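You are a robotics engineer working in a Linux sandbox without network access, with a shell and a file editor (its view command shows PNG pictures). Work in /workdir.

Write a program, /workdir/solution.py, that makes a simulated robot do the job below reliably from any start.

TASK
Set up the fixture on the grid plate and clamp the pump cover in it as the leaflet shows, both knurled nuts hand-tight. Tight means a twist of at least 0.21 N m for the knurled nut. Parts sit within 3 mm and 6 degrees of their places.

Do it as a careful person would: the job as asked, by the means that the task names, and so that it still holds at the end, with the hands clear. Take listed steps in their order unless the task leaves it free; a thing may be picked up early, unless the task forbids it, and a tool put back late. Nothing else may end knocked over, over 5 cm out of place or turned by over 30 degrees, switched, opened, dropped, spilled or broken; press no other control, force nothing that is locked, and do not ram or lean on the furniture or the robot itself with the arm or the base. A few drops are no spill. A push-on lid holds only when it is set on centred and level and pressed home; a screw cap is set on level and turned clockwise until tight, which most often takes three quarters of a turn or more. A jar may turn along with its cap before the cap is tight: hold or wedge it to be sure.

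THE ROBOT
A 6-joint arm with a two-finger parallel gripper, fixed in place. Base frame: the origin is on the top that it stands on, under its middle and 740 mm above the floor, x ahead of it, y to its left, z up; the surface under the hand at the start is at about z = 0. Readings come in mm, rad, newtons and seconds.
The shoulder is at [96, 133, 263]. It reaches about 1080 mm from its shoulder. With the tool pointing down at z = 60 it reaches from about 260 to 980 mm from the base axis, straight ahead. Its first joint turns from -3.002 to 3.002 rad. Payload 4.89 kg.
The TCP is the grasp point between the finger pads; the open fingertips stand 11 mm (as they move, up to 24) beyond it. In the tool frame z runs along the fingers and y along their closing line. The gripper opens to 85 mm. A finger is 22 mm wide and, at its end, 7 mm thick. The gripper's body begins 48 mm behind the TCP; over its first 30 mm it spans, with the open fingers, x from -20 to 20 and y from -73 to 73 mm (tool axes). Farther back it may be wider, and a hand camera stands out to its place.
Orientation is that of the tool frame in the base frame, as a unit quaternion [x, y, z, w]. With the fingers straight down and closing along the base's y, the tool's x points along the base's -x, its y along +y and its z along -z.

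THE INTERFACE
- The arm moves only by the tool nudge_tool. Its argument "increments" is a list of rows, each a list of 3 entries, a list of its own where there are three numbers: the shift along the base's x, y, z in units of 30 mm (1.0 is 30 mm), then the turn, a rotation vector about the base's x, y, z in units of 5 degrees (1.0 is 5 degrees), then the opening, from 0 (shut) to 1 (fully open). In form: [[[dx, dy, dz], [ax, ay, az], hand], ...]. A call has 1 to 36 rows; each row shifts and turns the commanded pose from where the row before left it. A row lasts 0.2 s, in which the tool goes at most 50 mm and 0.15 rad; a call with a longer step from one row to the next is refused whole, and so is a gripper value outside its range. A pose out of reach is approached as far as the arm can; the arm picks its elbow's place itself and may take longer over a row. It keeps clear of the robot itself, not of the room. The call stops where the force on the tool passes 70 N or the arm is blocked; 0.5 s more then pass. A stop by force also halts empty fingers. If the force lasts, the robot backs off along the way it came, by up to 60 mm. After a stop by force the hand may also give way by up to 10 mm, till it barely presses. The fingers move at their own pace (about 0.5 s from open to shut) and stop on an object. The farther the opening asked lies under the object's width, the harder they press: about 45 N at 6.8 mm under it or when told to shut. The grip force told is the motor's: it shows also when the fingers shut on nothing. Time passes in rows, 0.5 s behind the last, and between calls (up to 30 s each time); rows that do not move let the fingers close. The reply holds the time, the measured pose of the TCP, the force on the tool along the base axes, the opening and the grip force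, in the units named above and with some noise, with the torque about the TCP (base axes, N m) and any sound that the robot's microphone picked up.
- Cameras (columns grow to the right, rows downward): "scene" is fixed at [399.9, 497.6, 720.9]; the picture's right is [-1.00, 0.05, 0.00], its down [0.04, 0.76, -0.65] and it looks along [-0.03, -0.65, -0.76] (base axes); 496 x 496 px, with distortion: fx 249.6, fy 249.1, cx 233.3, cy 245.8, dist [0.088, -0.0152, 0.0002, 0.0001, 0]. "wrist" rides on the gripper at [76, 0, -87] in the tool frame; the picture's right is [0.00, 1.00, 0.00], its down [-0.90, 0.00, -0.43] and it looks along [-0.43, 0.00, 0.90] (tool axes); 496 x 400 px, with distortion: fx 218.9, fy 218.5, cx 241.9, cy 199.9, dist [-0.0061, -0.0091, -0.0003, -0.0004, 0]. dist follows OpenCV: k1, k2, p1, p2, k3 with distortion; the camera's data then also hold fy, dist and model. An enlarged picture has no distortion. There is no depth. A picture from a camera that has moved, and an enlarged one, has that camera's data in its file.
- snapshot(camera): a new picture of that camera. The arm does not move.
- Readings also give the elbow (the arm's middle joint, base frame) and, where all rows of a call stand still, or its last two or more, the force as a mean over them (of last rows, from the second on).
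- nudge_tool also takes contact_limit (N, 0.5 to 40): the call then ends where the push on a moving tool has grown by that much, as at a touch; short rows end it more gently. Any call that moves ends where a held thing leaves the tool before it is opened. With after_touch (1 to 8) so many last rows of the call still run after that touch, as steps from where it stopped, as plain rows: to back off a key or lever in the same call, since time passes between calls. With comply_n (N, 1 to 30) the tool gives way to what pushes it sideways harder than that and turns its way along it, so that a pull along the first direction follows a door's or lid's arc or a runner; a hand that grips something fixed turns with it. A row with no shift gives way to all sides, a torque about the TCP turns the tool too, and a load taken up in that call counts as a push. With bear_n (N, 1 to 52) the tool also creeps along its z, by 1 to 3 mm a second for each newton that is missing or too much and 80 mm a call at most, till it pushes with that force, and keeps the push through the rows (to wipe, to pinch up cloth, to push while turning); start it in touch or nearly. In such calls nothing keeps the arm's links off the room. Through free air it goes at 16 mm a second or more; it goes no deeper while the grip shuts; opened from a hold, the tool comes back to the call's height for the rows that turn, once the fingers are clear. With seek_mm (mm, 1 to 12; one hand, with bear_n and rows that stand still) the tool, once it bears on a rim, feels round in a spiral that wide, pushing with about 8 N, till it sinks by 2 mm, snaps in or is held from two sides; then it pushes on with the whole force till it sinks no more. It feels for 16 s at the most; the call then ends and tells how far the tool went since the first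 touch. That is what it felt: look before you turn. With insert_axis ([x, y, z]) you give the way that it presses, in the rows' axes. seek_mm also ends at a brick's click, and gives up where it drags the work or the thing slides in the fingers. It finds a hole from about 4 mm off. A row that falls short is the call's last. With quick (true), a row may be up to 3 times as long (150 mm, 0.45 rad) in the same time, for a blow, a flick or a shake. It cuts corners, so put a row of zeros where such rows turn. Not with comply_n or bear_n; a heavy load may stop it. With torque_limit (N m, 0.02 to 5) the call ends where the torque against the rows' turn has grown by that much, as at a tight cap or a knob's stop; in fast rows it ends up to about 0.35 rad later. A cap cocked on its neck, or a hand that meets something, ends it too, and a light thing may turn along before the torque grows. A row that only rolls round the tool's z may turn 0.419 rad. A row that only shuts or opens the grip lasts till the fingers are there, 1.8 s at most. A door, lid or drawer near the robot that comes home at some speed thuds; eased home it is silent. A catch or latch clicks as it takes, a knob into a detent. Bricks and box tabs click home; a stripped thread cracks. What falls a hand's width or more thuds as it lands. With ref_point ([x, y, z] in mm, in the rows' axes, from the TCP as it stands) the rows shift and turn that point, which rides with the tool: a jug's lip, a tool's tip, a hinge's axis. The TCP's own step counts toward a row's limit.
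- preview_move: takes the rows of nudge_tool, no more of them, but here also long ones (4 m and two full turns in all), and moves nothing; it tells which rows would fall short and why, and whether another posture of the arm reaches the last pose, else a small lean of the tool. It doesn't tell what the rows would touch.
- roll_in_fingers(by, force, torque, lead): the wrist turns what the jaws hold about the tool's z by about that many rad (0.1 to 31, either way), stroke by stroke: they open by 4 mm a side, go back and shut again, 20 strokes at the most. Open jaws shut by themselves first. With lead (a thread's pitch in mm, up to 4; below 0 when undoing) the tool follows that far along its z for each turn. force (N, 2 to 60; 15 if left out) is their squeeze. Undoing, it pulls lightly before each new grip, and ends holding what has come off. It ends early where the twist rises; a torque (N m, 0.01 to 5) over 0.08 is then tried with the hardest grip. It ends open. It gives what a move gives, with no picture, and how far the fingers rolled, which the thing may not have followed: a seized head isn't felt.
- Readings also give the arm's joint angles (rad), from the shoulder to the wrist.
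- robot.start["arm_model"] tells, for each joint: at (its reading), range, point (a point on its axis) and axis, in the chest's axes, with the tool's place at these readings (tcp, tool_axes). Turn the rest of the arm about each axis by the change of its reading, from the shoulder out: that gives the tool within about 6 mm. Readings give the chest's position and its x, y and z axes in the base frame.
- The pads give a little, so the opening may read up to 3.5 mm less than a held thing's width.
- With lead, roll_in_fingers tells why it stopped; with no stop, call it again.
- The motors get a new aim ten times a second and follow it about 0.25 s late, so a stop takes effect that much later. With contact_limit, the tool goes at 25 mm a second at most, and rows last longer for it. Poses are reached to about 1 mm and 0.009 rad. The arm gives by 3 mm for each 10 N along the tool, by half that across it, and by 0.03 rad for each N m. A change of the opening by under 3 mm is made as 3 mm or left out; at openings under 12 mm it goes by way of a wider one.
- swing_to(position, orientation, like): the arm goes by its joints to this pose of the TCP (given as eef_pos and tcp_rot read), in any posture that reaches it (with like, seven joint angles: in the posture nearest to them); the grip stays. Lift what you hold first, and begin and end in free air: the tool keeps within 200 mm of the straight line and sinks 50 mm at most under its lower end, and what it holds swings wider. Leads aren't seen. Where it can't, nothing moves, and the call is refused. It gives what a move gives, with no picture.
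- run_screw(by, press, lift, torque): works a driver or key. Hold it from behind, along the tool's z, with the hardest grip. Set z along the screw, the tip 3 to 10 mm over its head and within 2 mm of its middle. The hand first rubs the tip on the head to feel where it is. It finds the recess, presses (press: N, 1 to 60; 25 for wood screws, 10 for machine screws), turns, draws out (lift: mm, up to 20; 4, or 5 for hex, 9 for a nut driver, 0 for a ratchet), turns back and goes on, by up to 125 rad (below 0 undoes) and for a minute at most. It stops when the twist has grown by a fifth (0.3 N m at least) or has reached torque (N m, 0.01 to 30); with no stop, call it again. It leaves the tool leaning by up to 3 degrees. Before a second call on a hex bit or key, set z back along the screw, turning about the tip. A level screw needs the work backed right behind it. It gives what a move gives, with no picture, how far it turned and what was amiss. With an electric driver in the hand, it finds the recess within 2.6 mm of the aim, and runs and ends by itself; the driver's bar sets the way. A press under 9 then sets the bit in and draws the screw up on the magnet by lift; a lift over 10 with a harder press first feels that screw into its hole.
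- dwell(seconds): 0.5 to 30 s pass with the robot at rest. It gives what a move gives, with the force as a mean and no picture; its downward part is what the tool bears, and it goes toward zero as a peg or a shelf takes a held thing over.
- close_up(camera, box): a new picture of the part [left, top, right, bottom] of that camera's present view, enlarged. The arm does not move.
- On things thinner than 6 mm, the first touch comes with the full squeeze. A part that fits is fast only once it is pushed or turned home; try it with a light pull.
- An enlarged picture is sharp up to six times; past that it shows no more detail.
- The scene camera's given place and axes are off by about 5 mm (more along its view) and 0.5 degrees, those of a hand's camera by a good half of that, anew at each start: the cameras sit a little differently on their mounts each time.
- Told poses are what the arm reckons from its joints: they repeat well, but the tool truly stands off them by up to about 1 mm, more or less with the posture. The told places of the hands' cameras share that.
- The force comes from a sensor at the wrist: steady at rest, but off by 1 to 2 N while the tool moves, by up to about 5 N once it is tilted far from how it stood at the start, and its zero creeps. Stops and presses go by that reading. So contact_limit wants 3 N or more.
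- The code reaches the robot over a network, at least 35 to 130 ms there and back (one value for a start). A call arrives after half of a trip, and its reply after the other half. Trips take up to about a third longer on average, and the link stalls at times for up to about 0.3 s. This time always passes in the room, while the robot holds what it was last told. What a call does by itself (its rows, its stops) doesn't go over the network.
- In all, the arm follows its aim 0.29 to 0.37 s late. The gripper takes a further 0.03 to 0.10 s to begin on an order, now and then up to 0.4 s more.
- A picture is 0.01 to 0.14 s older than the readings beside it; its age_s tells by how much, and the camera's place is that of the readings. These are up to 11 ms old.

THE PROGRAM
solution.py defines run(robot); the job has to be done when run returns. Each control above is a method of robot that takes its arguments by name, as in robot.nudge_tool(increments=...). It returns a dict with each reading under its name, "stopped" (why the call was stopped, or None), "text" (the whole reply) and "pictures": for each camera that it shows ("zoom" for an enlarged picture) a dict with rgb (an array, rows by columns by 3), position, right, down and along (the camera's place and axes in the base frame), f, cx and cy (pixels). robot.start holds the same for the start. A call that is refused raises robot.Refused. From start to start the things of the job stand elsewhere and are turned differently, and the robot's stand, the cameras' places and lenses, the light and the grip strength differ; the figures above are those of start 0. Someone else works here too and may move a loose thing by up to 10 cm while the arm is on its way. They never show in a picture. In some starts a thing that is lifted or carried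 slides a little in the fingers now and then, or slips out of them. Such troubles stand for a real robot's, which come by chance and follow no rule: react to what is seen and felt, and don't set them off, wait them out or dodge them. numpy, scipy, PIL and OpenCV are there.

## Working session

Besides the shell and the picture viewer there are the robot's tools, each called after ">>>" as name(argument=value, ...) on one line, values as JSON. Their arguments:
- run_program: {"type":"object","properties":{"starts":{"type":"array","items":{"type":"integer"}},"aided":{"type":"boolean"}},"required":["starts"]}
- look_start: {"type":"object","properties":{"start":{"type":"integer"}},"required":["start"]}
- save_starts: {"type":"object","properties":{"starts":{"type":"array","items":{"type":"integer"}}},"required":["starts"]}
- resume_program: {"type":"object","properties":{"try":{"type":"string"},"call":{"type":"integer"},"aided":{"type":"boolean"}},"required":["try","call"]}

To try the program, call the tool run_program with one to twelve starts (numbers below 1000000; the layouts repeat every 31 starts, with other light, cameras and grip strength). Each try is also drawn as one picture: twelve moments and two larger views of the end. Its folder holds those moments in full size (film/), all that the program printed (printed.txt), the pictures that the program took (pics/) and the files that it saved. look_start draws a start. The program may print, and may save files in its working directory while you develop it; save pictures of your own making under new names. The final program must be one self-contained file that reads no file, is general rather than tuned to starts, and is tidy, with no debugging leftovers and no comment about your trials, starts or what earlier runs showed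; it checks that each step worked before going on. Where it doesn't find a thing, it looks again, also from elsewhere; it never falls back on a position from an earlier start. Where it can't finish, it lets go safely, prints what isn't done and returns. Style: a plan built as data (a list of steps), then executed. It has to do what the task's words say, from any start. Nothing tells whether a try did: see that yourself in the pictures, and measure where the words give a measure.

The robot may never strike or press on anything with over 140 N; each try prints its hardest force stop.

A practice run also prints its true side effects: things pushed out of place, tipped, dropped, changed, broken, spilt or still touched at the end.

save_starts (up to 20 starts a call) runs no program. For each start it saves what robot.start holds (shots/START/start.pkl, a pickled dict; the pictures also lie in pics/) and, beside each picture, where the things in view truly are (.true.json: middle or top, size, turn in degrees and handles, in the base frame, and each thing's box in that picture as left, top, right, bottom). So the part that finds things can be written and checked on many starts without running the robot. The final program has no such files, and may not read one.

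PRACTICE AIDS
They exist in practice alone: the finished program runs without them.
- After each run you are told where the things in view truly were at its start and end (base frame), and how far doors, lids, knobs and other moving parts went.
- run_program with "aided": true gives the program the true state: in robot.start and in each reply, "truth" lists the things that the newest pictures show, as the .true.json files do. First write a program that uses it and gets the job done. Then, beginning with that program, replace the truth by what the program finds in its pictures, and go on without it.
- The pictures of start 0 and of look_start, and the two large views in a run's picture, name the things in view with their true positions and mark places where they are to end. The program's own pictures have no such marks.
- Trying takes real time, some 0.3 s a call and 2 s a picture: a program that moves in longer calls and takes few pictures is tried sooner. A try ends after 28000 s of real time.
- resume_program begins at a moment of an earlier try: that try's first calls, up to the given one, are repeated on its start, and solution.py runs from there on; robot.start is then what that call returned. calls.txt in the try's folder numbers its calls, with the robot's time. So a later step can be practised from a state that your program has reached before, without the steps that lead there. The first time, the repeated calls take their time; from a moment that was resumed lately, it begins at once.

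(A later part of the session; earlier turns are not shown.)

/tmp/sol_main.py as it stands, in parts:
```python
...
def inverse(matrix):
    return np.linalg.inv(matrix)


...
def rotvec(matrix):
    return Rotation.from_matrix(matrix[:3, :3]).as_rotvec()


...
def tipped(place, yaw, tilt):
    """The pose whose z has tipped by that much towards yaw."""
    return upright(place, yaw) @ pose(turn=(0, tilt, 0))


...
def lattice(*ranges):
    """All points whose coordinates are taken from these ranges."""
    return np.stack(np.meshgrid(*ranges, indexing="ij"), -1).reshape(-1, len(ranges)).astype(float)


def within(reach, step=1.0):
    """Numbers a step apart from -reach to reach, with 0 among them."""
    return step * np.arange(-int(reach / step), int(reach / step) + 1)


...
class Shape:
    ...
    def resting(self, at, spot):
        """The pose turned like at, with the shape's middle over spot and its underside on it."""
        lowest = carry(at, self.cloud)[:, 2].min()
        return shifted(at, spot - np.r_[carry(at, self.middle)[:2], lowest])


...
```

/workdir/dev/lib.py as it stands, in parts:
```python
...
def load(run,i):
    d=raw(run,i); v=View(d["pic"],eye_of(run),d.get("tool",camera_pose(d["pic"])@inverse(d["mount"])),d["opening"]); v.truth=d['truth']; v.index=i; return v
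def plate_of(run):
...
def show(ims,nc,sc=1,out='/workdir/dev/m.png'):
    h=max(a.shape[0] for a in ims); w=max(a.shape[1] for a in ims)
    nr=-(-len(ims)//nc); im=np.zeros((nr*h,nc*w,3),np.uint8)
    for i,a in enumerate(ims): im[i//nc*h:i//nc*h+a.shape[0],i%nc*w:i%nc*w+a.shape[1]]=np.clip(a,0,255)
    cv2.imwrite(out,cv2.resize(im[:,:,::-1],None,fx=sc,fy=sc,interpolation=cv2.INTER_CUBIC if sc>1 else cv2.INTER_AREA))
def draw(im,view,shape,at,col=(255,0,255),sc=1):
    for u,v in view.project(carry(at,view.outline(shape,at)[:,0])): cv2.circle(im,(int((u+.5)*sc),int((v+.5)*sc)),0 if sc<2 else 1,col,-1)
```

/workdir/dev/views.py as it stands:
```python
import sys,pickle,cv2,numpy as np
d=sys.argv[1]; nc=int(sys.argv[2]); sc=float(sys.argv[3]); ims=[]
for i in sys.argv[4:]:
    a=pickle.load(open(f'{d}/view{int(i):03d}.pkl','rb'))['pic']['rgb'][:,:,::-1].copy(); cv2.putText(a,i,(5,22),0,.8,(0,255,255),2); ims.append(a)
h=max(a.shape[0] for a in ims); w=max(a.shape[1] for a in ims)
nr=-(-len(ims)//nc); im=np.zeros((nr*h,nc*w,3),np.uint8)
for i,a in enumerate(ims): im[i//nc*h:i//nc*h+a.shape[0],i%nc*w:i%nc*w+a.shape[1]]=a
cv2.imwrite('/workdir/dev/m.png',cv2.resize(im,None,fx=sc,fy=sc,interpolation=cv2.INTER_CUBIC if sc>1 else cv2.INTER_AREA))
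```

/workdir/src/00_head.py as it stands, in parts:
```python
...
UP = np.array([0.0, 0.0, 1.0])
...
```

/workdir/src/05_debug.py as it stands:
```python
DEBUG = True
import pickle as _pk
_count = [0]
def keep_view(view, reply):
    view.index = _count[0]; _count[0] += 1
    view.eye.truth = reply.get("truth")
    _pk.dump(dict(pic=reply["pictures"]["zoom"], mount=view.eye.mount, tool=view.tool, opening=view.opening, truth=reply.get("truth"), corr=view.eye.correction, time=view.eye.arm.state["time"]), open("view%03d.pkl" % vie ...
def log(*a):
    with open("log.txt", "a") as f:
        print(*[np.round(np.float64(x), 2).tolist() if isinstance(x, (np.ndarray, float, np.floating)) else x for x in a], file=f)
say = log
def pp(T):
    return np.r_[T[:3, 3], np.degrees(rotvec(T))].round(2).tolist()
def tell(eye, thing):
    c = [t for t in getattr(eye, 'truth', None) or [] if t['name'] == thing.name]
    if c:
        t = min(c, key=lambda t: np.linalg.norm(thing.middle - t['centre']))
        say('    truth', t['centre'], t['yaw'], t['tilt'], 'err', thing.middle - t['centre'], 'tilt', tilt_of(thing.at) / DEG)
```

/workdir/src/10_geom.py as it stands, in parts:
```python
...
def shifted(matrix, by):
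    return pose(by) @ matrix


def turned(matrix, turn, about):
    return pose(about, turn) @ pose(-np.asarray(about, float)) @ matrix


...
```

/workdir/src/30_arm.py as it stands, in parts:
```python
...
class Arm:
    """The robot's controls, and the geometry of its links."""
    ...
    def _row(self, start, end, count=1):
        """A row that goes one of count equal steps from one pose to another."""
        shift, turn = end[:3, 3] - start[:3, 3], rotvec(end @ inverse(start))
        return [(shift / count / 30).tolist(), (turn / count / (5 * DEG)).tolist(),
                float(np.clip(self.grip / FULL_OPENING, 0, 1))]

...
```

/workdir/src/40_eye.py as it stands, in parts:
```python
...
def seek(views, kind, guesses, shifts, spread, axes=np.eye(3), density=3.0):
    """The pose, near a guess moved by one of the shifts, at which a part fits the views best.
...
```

```bash
cd /workdir && cat > dev/exp_cycle.py <<'E'

def run(robot):
    arm = Arm.__new__(Arm); arm.robot, arm.state, arm.grip = robot, robot.start, 0
    T0 = arm.at; rng = np.random.default_rng(SEED)
    def go(T, n=1, **k):
        return robot_call(increments=[arm._row(arm.at, T, n)] * n, **k)
    def robot_call(**k):
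        arm.state = robot.nudge_tool(**k); return arm.state
    def tr():
        t = robot.close_up(camera='wrist', box=[0, 0, 496, 400])['truth']
        return [q['tilt'] for q in t if q['name'][-3:] in ('pin', 'ver') and q['centre'][2] > 21], [q for q in t if q['name'][-3:] == 'ver'][0]['centre']
    c0 = np.array(tr()[1]); c0[2] = T0[2, 3]
    still = lambda n=1, **k: robot_call(increments=[arm._row(T0, T0)] * n, **k)
    for k, mode in enumerate(MODES):
        arm.grip = 0; still(2)
        go(shifted(arm.at, 9 * UP), 3)
        T = turned(shifted(T0, np.r_[rng.normal(0, .5, 2), 0]), np.r_[rng.normal(0, .004, 2), rng.normal(.005, .012)], c0)
        go(shifted(T, 5 * UP), 1)
        go(shifted(T, -4 * UP), 5, contact_limit=8)
        a = tr()[0]
        settle(mode, arm, go, still)
        s = arm.state; b = tr()[0]
        arm.grip = 50; r = still(1); r2 = still(3); c = tr()
        bad = bool(r['stopped'] or r2['stopped'] or max(c[0]) > 3 or len(c[0]) < 3)
        print(k, mode, a, b, c[0], np.round(s['contact_force']).astype(int).tolist(), s['ft_torque'], round(s['eef_pos'][2] - T0[2, 3], 1), 'BLEW UP' * bad)
        if bad: return
        go(T0)
E
cat > dev/mk_exp.sh <<'E'
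#!/bin/sh
# usage: mk_exp.sh body.py  (extra definitions on stdin)
cd /workdir; cat src/00_head.py src/05_debug.py src/10_geom.py src/20_things.py src/30_arm.py $1 - > solution.py
E
sh dev/mk_exp.sh dev/exp_cycle.py <<'E'
SEED=1
MODES='B'*22+'A'*18
def settle(mode, arm, go, still):
    if mode=='B':
        still(5, bear_n=16, comply_n=1, insert_axis=[0,0,-1])
    else:
        for _ in range(3):
            if arm.state['contact_force'][2] < 4: go(shifted(arm.at,-1.8*UP))
E
```

```text
(no output)
```

>>> resume_program(try="023_start3", call=183, aided=true)

```text
start 3: the program ran to its end; ended at 273 s after 33 calls; force stops 2, the hardest at 222 N; side effects: fixture cover is still touched; picture: runs/026_start3/film.png
truly, at the start (base frame, mm): rest pad middle [754.0, -247.0, 14.0], turned -153.0 degrees; rest pad middle [464.0, -203.0, 14.0], turned 124.0 degrees; locating pin middle [546.0, -255.0, 20.0], turned 87.0 degrees; locating pin middle [822.0, -420.0, 20.0], turned -103.0 degrees; heel post middle [813.0, -34.0, 26.0], turned -31.0 degrees; heel post middle [483.0, -304.0, 26.0], turned 126.0 degrees; datum ball middle [790.0, -222.0, 25.0], turned -52.0 degrees; pump cover middle [310.0, -7.0, 17.0], turned 127.0 degrees; clamp strap middle [420.0, 158.0, 6.0], turned -130.0 degrees; thick washer middle [753.0, -145.0, 17.0], turned 135.0 degrees; clamp strap middle [529.0, 130.0, 6.0], turned -135.0 degrees; thick washer middle [718.0, -110.0, 17.0], turned 135.0 degrees; knurled nut middle [590.0, -27.0, 9.0], turned 43.0 degrees; knurled nut middle [650.0, 64.0, 9.0], turned -41.0 degrees
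truly, at the end (base frame, mm): rest pad middle [566.0, -198.0, 22.0], turned 124.0 degrees; locating pin middle [508.0, -103.0, 32.0], turned 89.0 degrees; locating pin middle [587.0, -426.0, 10.0], turned 83.0 degrees; heel post middle [813.0, -34.0, 26.0], turned -31.0 degrees; heel post middle [483.0, -304.0, 26.0], turned 126.0 degrees; datum ball middle [790.0, -222.0, 25.0], turned -52.0 degrees; pump cover middle [604.0, -108.0, 48.0], turned 66.0 degrees; clamp strap middle [420.0, 158.0, 6.0], turned -130.0 degrees; thick washer middle [753.0, -145.0, 17.0], turned 135.0 degrees; thick washer middle [718.0, -110.0, 17.0], turned 135.0 degrees; knurled nut middle [590.0, -27.0, 9.0], turned 43.0 degrees; knurled nut middle [650.0, 64.0, 9.0], turned -41.0 degrees; leaflet middle [359.0, -377.0, 133.0], turned 139.0 degrees
0 B [0, 0, 0] [0, 0, 0] [0, 0, 0] [2, -2, 9] [0.08, 0.01, 0.13] -0.4 
1 B [0, 0, 0] [0, 0, 0] [0, 0, 0] [1, -1, 9] [0.13, 0.06, 0.06] -2.0 
2 B [90, 8] [90, 10] [90, 8] [-3, -4, 11] [0.11, -0.06, 0.01] -8.7 BLEW UP
```

```bash
cd /workdir && tail -36 runs/026_start3/calls.txt | cut -c1-160; ls runs/026_start3/pics | tail -12
```

```text
181 235.4 s nudge_tool
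182 236.4 s nudge_tool
183 237.4 s nudge_tool
184 237.5 s close_up
185 238.7 s nudge_tool
186 240.1 s nudge_tool
187 241.1 s nudge_tool
188 243.0 s nudge_tool
189 243.1 s close_up
190 244.9 s nudge_tool
191 245.1 s close_up
192 247.1 s nudge_tool
193 248.5 s nudge_tool
194 248.6 s close_up
195 249.7 s nudge_tool
196 251.3 s nudge_tool
197 252.7 s nudge_tool
198 253.7 s nudge_tool
199 255.5 s nudge_tool
200 255.6 s close_up
201 257.4 s nudge_tool
202 257.6 s close_up
203 259.6 s nudge_tool
204 261.0 s nudge_tool
205 261.1 s close_up
206 262.1 s nudge_tool
207 263.1 s nudge_tool
208 264.3 s nudge_tool
209 265.3 s nudge_tool
210 267.1 s nudge_tool
211 267.2 s close_up
212 269.0 s nudge_tool
213 269.1 s close_up
214 270.9 s nudge_tool
215 272.3 s nudge_tool
216 272.5 s close_up
233_zoom.json
233_zoom.png
235_zoom.json
235_zoom.png
238_zoom.json
238_zoom.png
245_zoom.json
245_zoom.png
247_zoom.json
247_zoom.png
250_zoom.json
250_zoom.png
```

```bash
cd /workdir && python - <<'E'
s=open('dev/exp_cycle.py').read()
s=s.replace("arm.state = robot.nudge_tool(**k); return arm.state","""arm.state = s = robot.nudge_tool(**k)
        log(s['time'], s['eef_pos'], np.degrees(rotvec(arm.at @ inverse(T0))), s['contact_force'], s['ft_torque'], s['opening'], (s['stopped'] or '')[:70], 'thud' * ('thud' in s['text']))
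        return s""")
open('dev/exp_cycle.py','w').write(s)
E
sh dev/mk_exp.sh dev/exp_cycle.py <<'E'
SEED=1
MODES='B'*22+'A'*18
def settle(mode, arm, go, still):
    if mode=='B':
        still(5, bear_n=16, comply_n=1, insert_axis=[0,0,-1])
    else:
        for _ in range(3):
            if arm.state['contact_force'][2] < 4: go(shifted(arm.at,-1.8*UP))
E
```

```text
(no output)
```

>>> resume_program(try="023_start3", call=183, aided=true)

```text
start 3: the program ran to its end; ended at 298 s after 55 calls; force stops 1, the hardest at 215 N; side effects: none; picture: runs/027_start3/film.png
truly, at the start (base frame, mm): rest pad middle [754.0, -247.0, 14.0], turned -153.0 degrees; rest pad middle [464.0, -203.0, 14.0], turned 124.0 degrees; locating pin middle [546.0, -255.0, 20.0], turned 87.0 degrees; locating pin middle [822.0, -420.0, 20.0], turned -103.0 degrees; heel post middle [813.0, -34.0, 26.0], turned -31.0 degrees; heel post middle [483.0, -304.0, 26.0], turned 126.0 degrees; datum ball middle [790.0, -222.0, 25.0], turned -52.0 degrees; pump cover middle [310.0, -7.0, 17.0], turned 127.0 degrees; clamp strap middle [420.0, 158.0, 6.0], turned -130.0 degrees; thick washer middle [753.0, -145.0, 17.0], turned 135.0 degrees; clamp strap middle [529.0, 130.0, 6.0], turned -135.0 degrees; thick washer middle [718.0, -110.0, 17.0], turned 135.0 degrees; knurled nut middle [590.0, -27.0, 9.0], turned 43.0 degrees; knurled nut middle [650.0, 64.0, 9.0], turned -41.0 degrees
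truly, at the end (base frame, mm): locating pin middle [509.0, -141.0, 28.0], turned 53.0 degrees; locating pin middle [622.0, -151.0, 42.0], turned -107.0 degrees; heel post middle [813.0, -34.0, 26.0], turned -31.0 degrees; heel post middle [483.0, -304.0, 26.0], turned 126.0 degrees; datum ball middle [790.0, -222.0, 25.0], turned -52.0 degrees; pump cover middle [563.0, -146.0, 61.0], turned 130.0 degrees; clamp strap middle [420.0, 158.0, 6.0], turned -130.0 degrees; thick washer middle [753.0, -145.0, 17.0], turned 135.0 degrees; clamp strap middle [529.0, 130.0, 6.0], turned -135.0 degrees; thick washer middle [718.0, -110.0, 17.0], turned 135.0 degrees; knurled nut middle [590.0, -27.0, 9.0], turned 43.0 degrees; knurled nut middle [650.0, 64.0, 9.0], turned -41.0 degrees; leaflet middle [360.0, -376.0, 133.0], turned 139.0 degrees
0 B [0, 0, 0] [0, 0, 0] [0, 0, 0] [2, -2, 9] [0.08, 0.01, 0.13] -0.4 
1 B [0, 0, 0] [0, 0, 0] [0, 0, 0] [1, -1, 9] [0.13, 0.06, 0.06] -2.0 
2 B [0, 0, 0] [0, 0, 0] [0, 0, 0] [0, 0, 14] [-0.12, 0.15, 0.16] -1.9 
3 B [0, 1, 0] [0, 0, 0] [0, 0, 0] [-1, 1, 10] [0.0, 0.11, 0.35] -2.2 
4 B [5, 4, 4] [2, 6, 6] [1, 7, 7] [-2, -1, 12] [-0.07, -0.15, 0.2] 5.8 BLEW UP
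```

```bash
cd /workdir && cat runs/027_start3/log.txt
```

```text
238.7 [561.9, -140.9, 76.3] [-0.0, -0.0, -0.0] [-0.6, 1.0, 4.8] [-0.16, 0.16, 0.25] 40.3  
240.1 [561.6, -141.1, 81.5] [0.38, -0.28, -0.4] [0.6, -0.7, -5.2] [0.09, 0.09, -0.03] 40.3  
241.1 [561.8, -140.8, 81.9] [-0.02, -0.01, 0.71] [0.5, -0.3, -4.9] [0.03, 0.04, -0.03] 40.3  
243.0 [562.2, -140.8, 76.0] [-0.23, -0.34, 1.2] [0.3, -0.1, -2.8] [0.09, -0.07, 0.01] 40.3 stopped in row 5: the force on the tool changed by as much as was aske 
244.9 [562.1, -140.7, 76.0] [-0.37, -0.67, 1.32] [1.8, -1.7, 8.9] [0.08, 0.01, 0.13] 40.3  
247.1 [561.9, -140.6, 76.0] [-0.37, -0.67, 1.32] [0.2, -0.1, 0.1] [0.0, 0.03, 0.01] 50.0  
248.5 [561.9, -140.6, 76.0] [-0.37, -0.67, 1.32] [0.2, -0.4, 0.1] [0.04, 0.03, -0.01] 50.0  
249.7 [561.3, -140.1, 72.9] [0.48, 0.41, -0.29] [0.7, -0.7, 5.4] [0.0, 0.01, -0.02] 50.0  
251.3 [561.5, -140.4, 74.5] [0.22, 0.09, -0.14] [0.7, 0.0, 8.0] [-0.05, 0.14, 0.05] 40.3  
252.7 [560.5, -140.0, 79.1] [0.35, 0.19, -0.15] [0.8, -0.2, -5.4] [-0.01, 0.1, 0.01] 40.3  
253.7 [561.4, -141.8, 80.5] [0.44, 0.29, 0.41] [0.5, 0.5, -5.1] [-0.01, 0.1, 0.01] 40.3  
255.5 [562.2, -140.9, 74.5] [-0.14, 0.25, 0.48] [-2.4, 0.8, -2.9] [0.12, 0.02, 0.07] 40.3  
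257.4 [562.1, -141.0, 74.4] [-0.04, -0.12, 0.7] [1.2, -1.1, 8.7] [0.13, 0.06, 0.06] 40.3  
259.6 [562.0, -140.9, 74.4] [-0.04, -0.12, 0.7] [0.2, -0.4, -0.2] [0.04, 0.03, -0.02] 50.0  
261.0 [562.0, -140.9, 74.4] [-0.04, -0.12, 0.7] [0.2, -0.4, -0.2] [0.05, 0.05, -0.01] 50.0  
262.1 [561.3, -140.5, 72.9] [0.16, 0.21, 0.1] [1.1, -0.9, 4.5] [0.11, -0.03, -0.05] 50.4  
264.4 [561.5, -140.4, 74.7] [0.02, -0.0, 0.11] [1.0, 2.7, 10.3] [0.14, 0.0, -0.05] 40.3  
265.8 [559.9, -140.1, 78.3] [0.03, 0.11, 0.11] [1.4, -0.1, -5.3] [-0.01, 0.15, 0.01] 40.3  
266.8 [561.6, -140.5, 81.3] [-0.33, 0.27, -0.06] [0.0, -0.1, -5.1] [0.06, 0.06, -0.01] 40.3  
268.5 [561.7, -140.4, 74.6] [0.01, 0.11, 0.0] [-4.1, 1.5, 3.0] [0.17, 0.01, 0.1] 40.3  
270.5 [561.6, -140.4, 74.5] [0.02, -0.24, 0.35] [0.2, 0.1, 14.4] [-0.12, 0.15, 0.16] 40.3  
272.2 [561.6, -140.4, 74.4] [0.02, -0.24, 0.35] [0.1, -0.4, -0.4] [0.05, 0.05, -0.02] 50.0  
273.6 [561.6, -140.4, 74.4] [0.02, -0.24, 0.35] [0.0, -0.5, -0.4] [0.05, 0.02, -0.02] 50.0  
274.7 [560.5, -140.2, 72.9] [0.32, -0.04, -0.16] [1.6, 1.1, 6.0] [0.1, -0.02, 0.01] 50.4  
276.8 [560.7, -140.2, 74.7] [0.21, -0.14, -0.03] [0.3, -0.8, 10.6] [-0.02, 0.12, 0.14] 40.3  
278.2 [559.6, -139.9, 78.1] [0.23, -0.03, -0.03] [1.1, 0.5, -5.0] [-0.06, 0.1, 0.03] 40.3  
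279.2 [562.2, -141.2, 81.5] [-0.07, 0.35, 0.02] [-0.6, 0.0, -5.1] [0.07, 0.1, 0.0] 40.3  
281.0 [561.0, -140.7, 74.4] [0.35, -0.29, 0.3] [-3.3, 2.3, 0.2] [0.09, 0.22, 0.12] 40.3  
282.9 [560.9, -140.4, 74.2] [0.0, -0.47, 0.46] [-1.0, 0.9, 10.1] [0.0, 0.11, 0.35] 40.3  
285.1 [560.8, -140.4, 74.2] [0.0, -0.47, 0.46] [0.3, 0.3, -0.2] [-0.06, 0.05, 0.02] 50.0  
286.5 [560.8, -140.4, 74.2] [0.0, -0.47, 0.46] [0.4, 0.2, 0.0] [-0.06, 0.07, 0.01] 50.0  
287.6 [561.1, -140.5, 73.2] [-0.0, 0.11, -0.11] [-1.5, 0.1, 5.2] [0.09, -0.01, 0.04] 50.4  
288.7 [558.7, -140.2, 75.6] [0.26, 0.78, -0.48] [-1.5, 0.4, -0.1] [0.0, 0.07, 0.0] 40.0 stopped in row 2: the force on the tool passed its limit at 215 N (the thud
290.6 [556.2, -140.5, 83.0] [-0.09, 3.41, -0.3] [-14.1, -3.2, -10.4] [-0.09, 0.37, 0.08] 40.0  
291.6 [560.5, -142.1, 85.5] [0.19, 0.46, -1.64] [-21.1, -4.2, -0.7] [-0.27, 0.49, 0.14] 40.0  
292.8 [560.9, -142.1, 85.0] [0.08, 0.25, -1.41] [-1.3, 0.0, -1.2] [-0.07, -0.09, 0.07] 40.0 stopped in row 3: the force on the tool changed by as much as was aske 
294.7 [558.4, -142.1, 82.2] [0.12, -0.0, -0.83] [-1.7, -0.9, 11.7] [-0.07, -0.15, 0.2] 40.0  
296.5 [558.1, -142.1, 81.9] [0.12, -0.0, -0.83] [-0.1, 0.0, -0.1] [0.0, 0.0, -0.01] 49.7  
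297.9 [558.1, -142.1, 82.0] [0.14, -0.0, -0.72] [-0.1, 0.2, -0.3] [-0.02, 0.01, 0.01] 49.7  
```

```bash
cd /workdir && python - <<'E'
s=open('dev/exp_cycle.py').read()
s=s.replace("        go(T0)\n","")
s=s.replace("go(shifted(arm.at, 9 * UP), 3)","go(shifted(arm.at, 12 * UP), 4)")
open('dev/exp_cycle.py','w').write(s)
E
sh dev/mk_exp.sh dev/exp_cycle.py <<'E'
SEED=2
MODES='B'*25+'A'*15
def settle(mode, arm, go, still):
    if mode=='B':
        still(5, bear_n=16, comply_n=1, insert_axis=[0,0,-1])
    else:
        for _ in range(3):
            if arm.state['contact_force'][2] < 4: go(shifted(arm.at,-1.8*UP))
E
```

```text
(no output)
```

>>> resume_program(try="023_start3", call=183, aided=true)

```text
start 3: the program ran to its end; ended at 538 s after 261 calls; force stops 2, the hardest at 103 N; side effects: none; picture: runs/028_start3/film.png
truly, at the start (base frame, mm): rest pad middle [754.0, -247.0, 14.0], turned -153.0 degrees; rest pad middle [464.0, -203.0, 14.0], turned 124.0 degrees; locating pin middle [546.0, -255.0, 20.0], turned 87.0 degrees; locating pin middle [822.0, -420.0, 20.0], turned -103.0 degrees; heel post middle [813.0, -34.0, 26.0], turned -31.0 degrees; heel post middle [483.0, -304.0, 26.0], turned 126.0 degrees; datum ball middle [790.0, -222.0, 25.0], turned -52.0 degrees; pump cover middle [310.0, -7.0, 17.0], turned 127.0 degrees; clamp strap middle [420.0, 158.0, 6.0], turned -130.0 degrees; thick washer middle [753.0, -145.0, 17.0], turned 135.0 degrees; clamp strap middle [529.0, 130.0, 6.0], turned -135.0 degrees; thick washer middle [718.0, -110.0, 17.0], turned 135.0 degrees; knurled nut middle [590.0, -27.0, 9.0], turned 43.0 degrees; knurled nut middle [650.0, 64.0, 9.0], turned -41.0 degrees
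truly, at the end (base frame, mm): locating pin middle [179.0, -49.0, 10.0], turned 12.0 degrees; locating pin middle [622.0, -141.0, 28.0], turned -79.0 degrees; heel post middle [813.0, -34.0, 26.0], turned -31.0 degrees; heel post middle [483.0, -304.0, 26.0], turned 126.0 degrees; datum ball middle [790.0, -222.0, 25.0], turned -52.0 degrees; pump cover middle [552.0, -137.0, 52.0], turned 138.0 degrees; clamp strap middle [420.0, 158.0, 6.0], turned -130.0 degrees; thick washer middle [753.0, -145.0, 17.0], turned 135.0 degrees; clamp strap middle [529.0, 130.0, 6.0], turned -135.0 degrees; thick washer middle [718.0, -110.0, 17.0], turned 135.0 degrees; knurled nut middle [590.0, -27.0, 9.0], turned 43.0 degrees; knurled nut middle [650.0, 64.0, 9.0], turned -41.0 degrees; leaflet middle [360.0, -376.0, 133.0], turned 139.0 degrees
0 B [0, 0, 0] [0, 0, 0] [0, 0, 0] [0, 0, 9] [-0.1, 0.09, 0.21] -0.5 
1 B [0, 3, 1] [0, 0, 0] [0, 0, 0] [1, 0, 15] [0.01, 0.08, 0.32] -2.1 
2 B [0, 0, 0] [0, 0, 0] [0, 0, 0] [0, 0, 15] [-0.01, 0.12, 0.13] -2.0 
3 B [2, 4, 1] [0, 0, 0] [0, 0, 0] [1, 0, 15] [0.07, 0.02, 0.01] -1.9 
4 B [5, 5, 0] [0, 0, 0] [0, 0, 0] [-2, 0, 16] [0.1, 0.01, 0.01] -2.0 
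5 B [5, 5, 0] [0, 0, 0] [0, 0, 0] [0, 0, 9] [0.12, -0.01, 0.15] -1.9 
6 B [0, 0, 0] [0, 0, 0] [0, 0, 0] [0, 1, 14] [0.0, 0.06, 0.04] -2.0 
7 B [1, 4, 1] [0, 0, 0] [0, 0, 0] [1, 0, 15] [0.06, 0.03, -0.06] -2.0 
8 B [5, 5, 0] [0, 0, 0] [0, 0, 0] [-1, 3, 16] [-0.02, 0.09, 0.04] -2.1 
9 B [1, 1, 0] [0, 0, 0] [0, 0, 0] [0, 0, 10] [0.01, 0.02, 0.05] -2.0 
10 B [1, 4, 1] [0, 0, 0] [0, 0, 0] [0, 0, 14] [0.06, 0.03, -0.01] -2.1 
11 B [5, 2, 1] [0, 0, 0] [0, 0, 0] [2, 2, 14] [0.03, 0.0, -0.01] -1.9 
12 B [1, 3, 1] [0, 0, 0] [0, 0, 0] [1, 0, 15] [0.07, 0.03, 0.11] -2.0 
13 B [2, 5, 1] [0, 0, 0] [0, 0, 0] [1, -1, 15] [0.01, -0.02, 0.01] -1.8 
14 B [3, 5, 0] [0, 0, 0] [0, 0, 0] [-2, 0, 16] [0.11, -0.03, 0.06] -1.9 
15 B [3, 5, 0] [0, 0, 0] [0, 0, 0] [0, 0, 15] [-0.06, 0.01, 0.02] -2.2 
16 B [4, 5, 0] [0, 0, 0] [0, 0, 0] [1, 0, 16] [-0.08, -0.09, -0.04] -2.1 
17 B [2, 5, 1] [0, 0, 0] [0, 0, 0] [-2, 2, 16] [0.04, 0.02, 0.06] -2.0 
18 B [0, 4, 1] [0, 0, 0] [0, 0, 0] [1, 0, 12] [-0.09, 0.02, -0.04] -2.0 
19 B [5, 5, 0] [0, 0, 0] [0, 0, 0] [-2, 1, 16] [0.06, -0.06, 0.0] -2.1 
20 B [1, 5, 1] [0, 0, 0] [0, 0, 0] [-2, 1, 16] [0.03, -0.01, 0.0] -2.2 
21 B [4, 4, 0] [0, 0, 0] [0, 0, 0] [0, 0, 15] [-0.02, 0.01, 0.31] -2.0 
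22 B [0, 1, 0] [0, 0, 0] [0, 0, 0] [0, 0, 15] [-0.13, -0.02, 0.11] -2.1 
23 B [0, 5, 1] [0, 0, 0] [0, 0, 0] [1, 0, 15] [0.02, -0.02, 0.0] -1.9 
24 B [3, 5, 0] [0, 0, 0] [0, 0, 0] [-1, 1, 16] [0.06, 0.04, 0.06] -1.9 
25 A [4, 5, 0] [1, 5, 1] [34, 0, 13] [0, 3, 6] [0.07, -0.04, 0.71] -1.0 BLEW UP
```

```bash
cd /workdir && tail -16 runs/028_start3/log.txt
```

```text
515.5 [562.9, -141.0, 74.4] [0.35, -0.07, 1.82] [0.0, 0.1, 0.0] [-0.03, -0.01, 0.01] 50.0  
516.9 [562.9, -141.0, 74.5] [0.35, -0.07, 1.82] [-0.3, -0.1, -0.2] [-0.02, -0.03, -0.01] 50.0  
518.4 [562.9, -141.0, 74.5] [0.35, -0.07, 1.82] [-0.2, -0.1, 0.1] [-0.04, -0.04, 0.04] 40.3  
520.0 [561.5, -140.5, 79.2] [0.52, 0.27, 1.91] [1.2, -0.2, -5.8] [-0.09, 0.02, 0.05] 40.0  
521.0 [561.2, -141.0, 80.5] [0.05, -0.02, 1.27] [2.4, -0.1, -6.2] [-0.07, 0.05, 0.25] 40.0  
522.8 [562.6, -141.0, 76.3] [0.22, 0.42, 1.26] [1.6, -0.1, 2.9] [-0.04, 0.02, 0.51] 40.0  
524.7 [563.0, -141.2, 74.5] [0.21, 0.07, 2.41] [-1.2, 0.8, 15.8] [0.06, 0.04, 0.06] 40.0  
526.9 [563.0, -141.2, 74.4] [0.21, 0.07, 2.41] [0.2, 0.4, -0.1] [-0.08, 0.04, 0.02] 49.7  
528.3 [563.0, -141.2, 74.4] [0.21, 0.07, 2.41] [0.1, 0.8, 0.0] [-0.13, 0.01, 0.03] 49.7  
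529.8 [563.1, -141.2, 74.5] [0.21, 0.07, 2.41] [0.1, 0.7, 0.1] [-0.08, -0.01, 0.11] 40.0  
531.4 [561.6, -140.4, 79.4] [0.21, 0.07, 2.41] [1.0, -0.1, -4.9] [-0.02, 0.08, 0.01] 40.0  
532.4 [562.0, -141.1, 80.4] [0.2, -0.27, 0.9] [1.5, 3.4, -6.5] [-0.03, 0.07, 0.35] 40.0  
534.2 [562.2, -140.8, 75.9] [-0.2, -0.1, 0.38] [1.2, 3.5, 3.3] [0.1, 0.02, 0.64] 40.3  
535.3 [562.2, -141.2, 75.4] [0.12, -0.24, 0.21] [-0.5, 3.3, 6.2] [0.07, -0.04, 0.71] 40.3  
537.0 [562.6, -142.2, 80.7] [0.81, -0.46, 0.36] [1.8, -0.3, 0.3] [0.0, 0.23, 0.0] 50.4 stopped in row 1: the force on the tool passed its limit at 103 N (the 
537.7 [562.3, -141.7, 78.7] [0.17, 0.09, 0.32] [0.6, 0.1, -0.3] [-0.03, 0.08, 0.02] 53.3 stopped in row 1: the force on the tool passed its limit at 70 N (the  
```

```bash
cd /workdir && sed -n 489,513p runs/023_start7/log.txt | cut -c1-200; grep -n roll_in runs/023_start7/calls.txt; cat > solution.py <<'E'
import numpy as np, cv2
def run(robot):
    def tr(k):
        r=robot.close_up(camera='wrist',box=[100,0,400,242]); cv2.imwrite('e%d.png'%k,r['pictures']['zoom']['rgb'][:,:,::-1])
        t=robot.snapshot(camera='scene')['truth']+r['truth']
        d={(q['name'][-3:],*[round(c) for c in q['centre']]):(q['tilt'],round(q['yaw'])) for q in t if 21<q['centre'][2]<120 and q['name'][-3:]!='all'}
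        print('   ',*[f"{k[0]}{list(k[1:])}{v}".replace(' ','') for k,v in sorted(d.items())])
    tr(0)
    for k in range(1,6):
        s=robot.roll_in_fingers(by=4,force=20,torque=0.35,lead=1.25)
        print(s['time'],s['eef_pos'],s['stopped'],'thud' in s['text']); tr(k)
        if s['stopped']: break
E
```

```text
===== knurled nut (80, 0, 46) 799.6
grasp knurled nut 39.57 lean 0.0 tip [0.0, 0.0, 4.55] open 45.5 [579.09, -83.63, 67.06] 0.0
      >  803.9 [643.5, 203.4, 103.6] [-0.2, -1.1, -0.2] 46.0  
      >  805.3 [643.6, 203.2, 53.7] [-0.1, -1.0, 0.1] 46.0  
locate knurled nut 95 0.55 [-2.16, -1.32, -0.24]
      >  806.7 [641.5, 202.5, 53.8] [-0.7, -0.8, -0.5] 46.0  
locate knurled nut 96 0.6 [-0.15, 0.59, -0.28]
      > {'contact_limit': 6} 808.9 [641.8, 202.5, 26.0] [-0.3, -0.4, 0.3] 46.0  
      >  810.2 [641.7, 202.5, 25.9] [-0.3, -0.4, 0.0] 32.0  ['mean force: [-0.28, -0.32, 0.34]']
locate knurled nut 97 0.53 [0.9, -0.5, -0.26]
    truth [645.0, 202.0, 9.0] 122.0 180 err [-2.78, 0.54, -1.71] tilt 0.02
      >  812.0 [641.6, 202.5, 44.2] [-0.4, -0.2, -1.5] 32.0  
      >  816.8 [579.2, -82.9, 125.3] [-0.3, -0.3, -1.5] 32.0  
in hand 98 0.63 was 0.65 [0.0, 0.0, 0.0] [-0.0, 0.0, 0.0]
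    truth [582.0, -85.0, 108.0] 92.0 180 err [-2.45, 1.86, -1.31] tilt 0.35
      > {'contact_limit': 8} 818.5 [579.2, -82.9, 106.4] [-0.6, -0.8, -0.7] 32.0  
      > {'contact_limit': 8} 819.5 [578.4, -83.8, 106.4] [0.1, -0.4, -1.3] 32.0  
      > {'contact_limit': 8} 821.6 [577.6, -82.9, 101.0] [-0.9, -0.9, -1.2] 32.0 stopped in row 5: the force on the tool changed by as much as was asked 
      > {'bear_n': 12, 'seek_mm': 4, 'insert_axis': [0, 0, -1]} 827.5 [577.2, -81.9, 94.0] [-0.5, -2.8, 0.5] 32.0 stopped in row 2: it sank and bears again, or is held from two sides ['mean force: [-2
depth [-1.43, 1.5, -0.67] end 7.5
      roll_in_fingers {'by': 31, 'force': 20, 'torque': 0.35, 'lead': 1.25} 892.3 [578.7, -83.6, 96.2] [0.1, -0.8, -0.9] 47.6  ['mean force: [-0.03, -0.61, -0.87]', 'fingers rolled: 18.151', 'strokes:
left 1.53
      roll_in_fingers {'by': 31, 'force': 20, 'torque': 0.35, 'lead': 1.25} 944.9 [579.0, -83.7, 92.3] [0.0, -1.5, -0.1] 7.6 the grip shut on nothing ['mean force: [-0.25, -0.5, 0.34]', 'heard: thud',
left -2.36
TROUBLE it did not run down tight
401:401 575.5 s roll_in_fingers
402:402 586.2 s roll_in_fingers
431:431 696.8 s roll_in_fingers
432:432 760.7 s roll_in_fingers
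433:433 797.1 s roll_in_fingers
454:454 892.3 s roll_in_fingers
455:455 944.9 s roll_in_fingers
```

```bash
cd /workdir && sed -n 396,464p runs/023_start7/log.txt | grep -v "^      >  " | cut -c1-210
```

```text
    truth [848.0, -182.0, 9.0] 52.0 0 err [-0.16, 0.07, -0.95] tilt 0.1
locate knurled nut 80 0.89 [-0.08, 0.32, -0.04]
    truth [848.0, -182.0, 9.0] 52.0 0 err [-0.24, 0.37, -0.99] tilt 0.19
      > {'contact_limit': 6} 455.2 [847.4, -182.1, 27.7] [0.2, -0.6, 0.3] 44.4  
locate knurled nut 81 0.82 [-0.33, -0.99, -0.13]
    truth [847.0, -183.0, 9.0] 48.0 0 err [0.44, 0.37, -1.12] tilt 0.27
TROUBLE stopped in row 7: the held thing left the tool; the commanded pose is now the measured one
sighting knurled nut 0.93 [845.04, -177.37, 3.19] 17.12 True
  inspect 84 [('knurled nut', 0.74, 11), ('knurled nut', 0.72, 160)]
    truth [846.0, -180.0, 13.0] 119.0 165 err [-1.02, 1.25, -5.88] tilt 11.36
locate pump cover 86 0.9 [-0.66, 0.61, -0.33]
    truth [636.0, -141.0, 53.0] 135.0 0 err [-0.51, 1.8, -1.23] tilt 0.2
locate thick washer 86 0.91 [-1.44, 0.72, 0.02]
    truth [692.0, -198.0, 65.0] 130.0 0 err [-0.58, 1.75, -0.93] tilt 0.04
locate thick washer 86 0.98 [-0.7, 0.72, -0.03]
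    truth [579.0, -84.0, 65.0] 134.0 0 err [-0.09, 1.05, -0.99] tilt 0.07
===== knurled nut (-80, 0, 46) 485.9
grasp knurled nut 27.6 lean 11.36 tip [0.0, -0.0, 4.55] open 37.51 [692.18, -196.82, 67.06] 0.0
locate knurled nut 87 0.67 [-0.61, 1.18, -0.23]
    truth [846.0, -180.0, 13.0] 119.0 165 err [-1.66, 2.37, -6.11] tilt 11.45
      > {'contact_limit': 8} 491.7 [851.5, -183.2, 51.8] [-0.5, -0.1, 0.4] 37.2  
      > {'contact_limit': 6} 493.7 [848.0, -180.4, 25.1] [-0.1, -0.1, 0.0] 37.2  
locate knurled nut 88 0.52 [0.66, -0.24, -0.22]
    truth [846.0, -180.0, 13.0] 120.0 165 err [-1.05, 2.06, -6.33] tilt 11.51
in hand 89 0.79 was 0.76 [0.0, 0.0, 0.0] [-0.0, -0.0, -0.0]
    truth [692.0, -198.0, 113.0] 116.0 176 err [-0.49, 1.42, -5.78] tilt 0.27
      > {'contact_limit': 8} 501.4 [691.4, -196.2, 106.9] [-0.1, -0.1, -1.3] 31.2  
      > {'contact_limit': 8} 502.4 [691.9, -197.2, 106.7] [-0.1, -0.4, -0.6] 31.2  
      > {'contact_limit': 8} 504.1 [692.7, -196.8, 97.8] [0.2, -0.6, -0.8] 31.2  
      > {'bear_n': 12, 'seek_mm': 4, 'insert_axis': [0, 0, -1]} 511.0 [692.1, -197.4, 89.6] [0.8, -0.8, 0.1] 30.4 stopped in row 2: it sank and bears again, or is held from two sides ['mean force: [-0.83, -0.34
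depth [0.02, -0.69, -5.34] end 7.5
      roll_in_fingers {'by': 31, 'force': 20, 'torque': 0.35, 'lead': 1.25} 575.5 [691.9, -197.1, 89.3] [-0.2, -0.9, -0.2] 45.6  ['mean force: [-0.11, -0.75, 0.19]', 'fingers rolled: 17.802', 'strokes: 7']
left -5.64
      roll_in_fingers {'by': -31, 'force': 30, 'lead': -1.25} 586.2 [692.7, -196.2, 94.8] [0.3, -0.9, -1.8] 30.4 it has come off its thread and is still held ['fingers rolled: -5.236', 'strokes: 2']
TROUBLE it did not run down tight
      > {'contact_limit': 5} 595.9 [643.7, 203.8, 23.1] [-0.7, -1.2, 0.9] 30.4 stopped in row 11: the force on the tool changed by as much as was asked 
locate pump cover 90 0.9 [-0.62, 0.44, -0.28]
locate thick washer 90 0.91 [0.13, 0.12, 0.02]
locate thick washer 90 0.98 [-0.75, 0.54, -0.03]
```

```bash
cd /workdir && for r in 023_start5 023_start6 023_start7 023_start8 023_start9; do echo $r $(grep -c seek_mm runs/$r/log.txt) $(grep "^depth" runs/$r/log.txt | sed 's/depth //; s/ end /|/; s/ //g' | tr '\n' ' '); done; grep -h "^locate" runs/023_start[5689]/log.txt | awk '{n=$2" "$3; s=$5; if(!(n in lo)||s<lo[n])lo[n]=s; sum[n]+=s; c[n]++} END{for(n in lo) print n, lo[n], sum[n]/c[n]}'
```

```text
023_start5 3 [0.85,0.24,-0.05]|0 [-0.03,-0.19,3.24]|5.57 [0.31,-0.12,0.25]|0.55 [0.31,0.16,3.26]|5.21 [0.03,-0.14,-0.83]|0.68 [0.49,-0.5,0.07]|0 [-0.01,-0.41,-0.01]|0 [1.04,-0.27,0.78]|0 [-0.13,0.24,0.32]|0 [0.49,-0.78,0.17]|0 [0.57,-0.32,-0.04]|0 [0.31,-0.07,7.99]|7.5 [0.23,-0.23,7.57]|7.5 [0.13,-0.13,7.87]|7.5 [0.22,0.2,-0.33]|0
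023_start6 2 [0.91,-0.09,0.22]|0 [0.37,0.25,1.14]|0 [0.12,-0.36,0.02]|0.11 [0.33,-0.18,-0.36]|0 [-0.44,0.14,-0.64]|0 [0.3,-0.17,0.18]|0 [0.52,-0.48,-0.17]|0.11 [-0.38,-0.02,0.51]|0.25 [0.04,-0.45,0.2]|0.14 [0.23,0.0,-0.0]|0 [0.61,-0.39,-0.02]|0 [0.47,0.2,7.34]|7.5 [-0.18,-0.25,7.52]|7.5 [0.19,0.24,-0.36]|0
023_start7 4 [0.58,-0.91,0.09]|0 [0.31,-0.46,0.16]|0 [0.65,0.42,-0.09]|0 [0.6,0.34,0.02]|0 [0.82,0.03,-0.55]|0.51 [0.15,-0.78,0.06]|0 [1.15,-0.43,-0.27]|0.01 [0.26,-0.8,-0.03]|0 [1.45,-2.43,-0.1]|0 [0.65,-0.11,0.04]|0 [0.68,-0.58,-0.23]|0 [0.02,-0.69,-5.34]|7.5 [0.14,-0.42,7.89]|7.5 [-1.43,1.5,-0.67]|7.5
023_start8 2 [0.41,-0.33,-0.01]|0 [0.23,-0.21,4.21]|6.78 [-0.12,-0.45,0.33]|0.03 [-0.36,0.24,0.04]|0 [0.29,0.29,0.08]|0 [0.16,-0.08,0.36]|0.36 [-0.27,-0.58,0.67]|0.07 [0.01,-0.38,0.36]|0 [1.04,0.13,0.57]|0.11 [0.15,-0.14,0.15]|0 [0.26,-0.11,-0.03]|0 [-0.33,-0.12,6.5]|7.5 [-0.22,-0.03,5.49]|7.5 [-0.34,-0.41,0.3]|0.75
023_start9 2 [0.29,0.17,-0.11]|0 [0.29,-0.02,-0.08]|0 [0.48,0.0,-0.28]|0 [0.09,-0.03,-0.09]|0.88 [0.16,-0.17,0.06]|0.86 [0.24,-0.51,0.21]|0.14 [0.26,-0.32,0.01]|0.26 [0.11,0.41,0.23]|0 [0.64,0.75,0.13]|0.04 [-0.03,0.19,0.35]|0 [-0.17,-0.13,0.19]|0 [-0.22,-0.1,7.46]|7.5 [0.34,-0.01,7.39]|7.5 [0.49,-0.32,-0.53]|0
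knurled nut 0.7 0.857941
datum ball 0.57 0.753125
clamp strap 0.82 0.918148
heel post 0.71 0.8536
thick washer 0.71 0.829583
locating pin 0.59 0.809375
pump cover 0.8 0.888235
rest pad 0.0 0.820588
```

```bash
cd /workdir && python dev/views.py runs/023_start7 4 0.62 84 85 87 88 95 96 97 98; grep -h -B3 "left the tool\|slipped out" runs/0{14,15,23}_start*/log.txt | grep "^      >" | grep -i "left the tool" | cut -c1-110
```

```text
      >  319.4 [488.5, 77.8, 97.7] [0.2, 0.1, -0.4] 0.0 stopped in row 6: the held thing left the tool 
      >  719.9 [414.6, -129.6, 53.5] [0.0, -0.3, -0.7] 0.0 stopped in row 1: the held thing left the tool ['st
      >  862.1 [770.1, -258.8, 68.0] [-1.3, 0.8, -0.5] 0.0 stopped in row 3: the held thing left the tool 
      >  927.3 [770.3, -258.6, 68.3] [-1.7, 0.4, -0.4] 0.0 stopped in row 3: the held thing left the tool 
      >  1048.6 [769.9, -259.7, 68.6] [-1.3, 0.7, -0.6] 0.0 stopped in row 3: the held thing left the tool 
      >  1150.3 [770.9, -258.5, 68.4] [-0.8, 1.1, 0.0] 0.0 stopped in row 3: the held thing left the tool 
      >  1250.6 [771.5, -258.6, 68.9] [-1.0, 1.6, -0.9] 0.0 stopped in row 3: the held thing left the tool 
      >  1288.2 [770.0, -258.8, 68.2] [-0.6, 1.2, -0.2] 0.0 stopped in row 3: the held thing left the tool 
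      >  1354.2 [770.8, -258.5, 69.0] [-1.0, 0.8, -0.6] 0.0 stopped in row 3: the held thing left the tool 
      >  1443.1 [771.0, -259.2, 69.7] [-1.3, 0.9, -0.2] 0.0 stopped in row 3: the held thing left the tool 
      >  1507.7 [769.2, -258.7, 67.7] [-1.1, 1.3, -0.6] 0.0 stopped in row 3: the held thing left the tool 
      >  1545.8 [769.1, -258.4, 68.5] [-1.4, 1.1, -0.9] 0.0 stopped in row 3: the held thing left the tool 
      >  1609.3 [770.7, -258.6, 67.8] [-1.2, 1.1, -1.2] 0.0 stopped in row 3: the held thing left the tool 
      >  212.8 [620.7, -235.1, 79.0] [-0.2, 0.7, -0.2] 0.0 stopped in row 5: the held thing left the tool 
      >  374.2 [573.0, 73.7, 62.8] [-0.1, 0.2, -0.4] 0.0 stopped in row 5: the held thing left the tool 
      >  381.3 [788.2, -109.7, 63.4] [-0.3, -0.2, -0.7] 0.0 stopped in row 1: the held thing left the tool 
      >  460.7 [755.8, -190.2, 92.8] [-0.3, -0.4, 0.1] 0.0 stopped in row 7: the held thing left the tool 
```

View /workdir/dev/m.png

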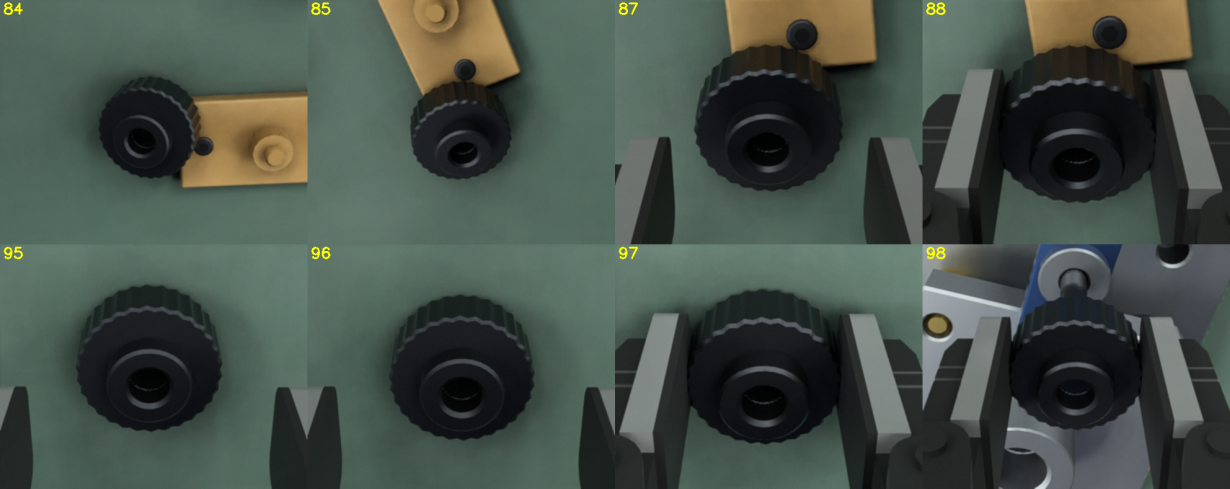

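```bash
cd /workdir && cat > dev/t1.py <<'E'
exec(open('/workdir/dev/lib.py').read())
run='023_start7'; P=plate_of(run); k=KINDS['knurled nut']; ims=[]
for i in (95,97):
    v=load(run,i)
    g=k.shape.resting(tipped((0,0,0),0,np.pi),np.r_[644,202,P[2,3]-22])
    s,at=seek([v],k,[g],lattice(within(6,.5),within(6,.5),[0]),(2,2,.2,.003,.003,.05))
    im=cv2.resize((v.rgb/255)**.5*255,None,fx=2,fy=2,interpolation=cv2.INTER_CUBIC); draw(im,v,k.shape,at,sc=2); ims.append(im[100:700,150:850]); print(s,pp(at))
show(ims,2,1)
E
python dev/t1.py
```

```text
0.6214056144729754 [644.86, 202.88, 16.87, 0.03, -179.9, 0.01]
0.6205109406834997 [645.01, 202.26, 16.8, 0.04, -179.84, 0.02]
```

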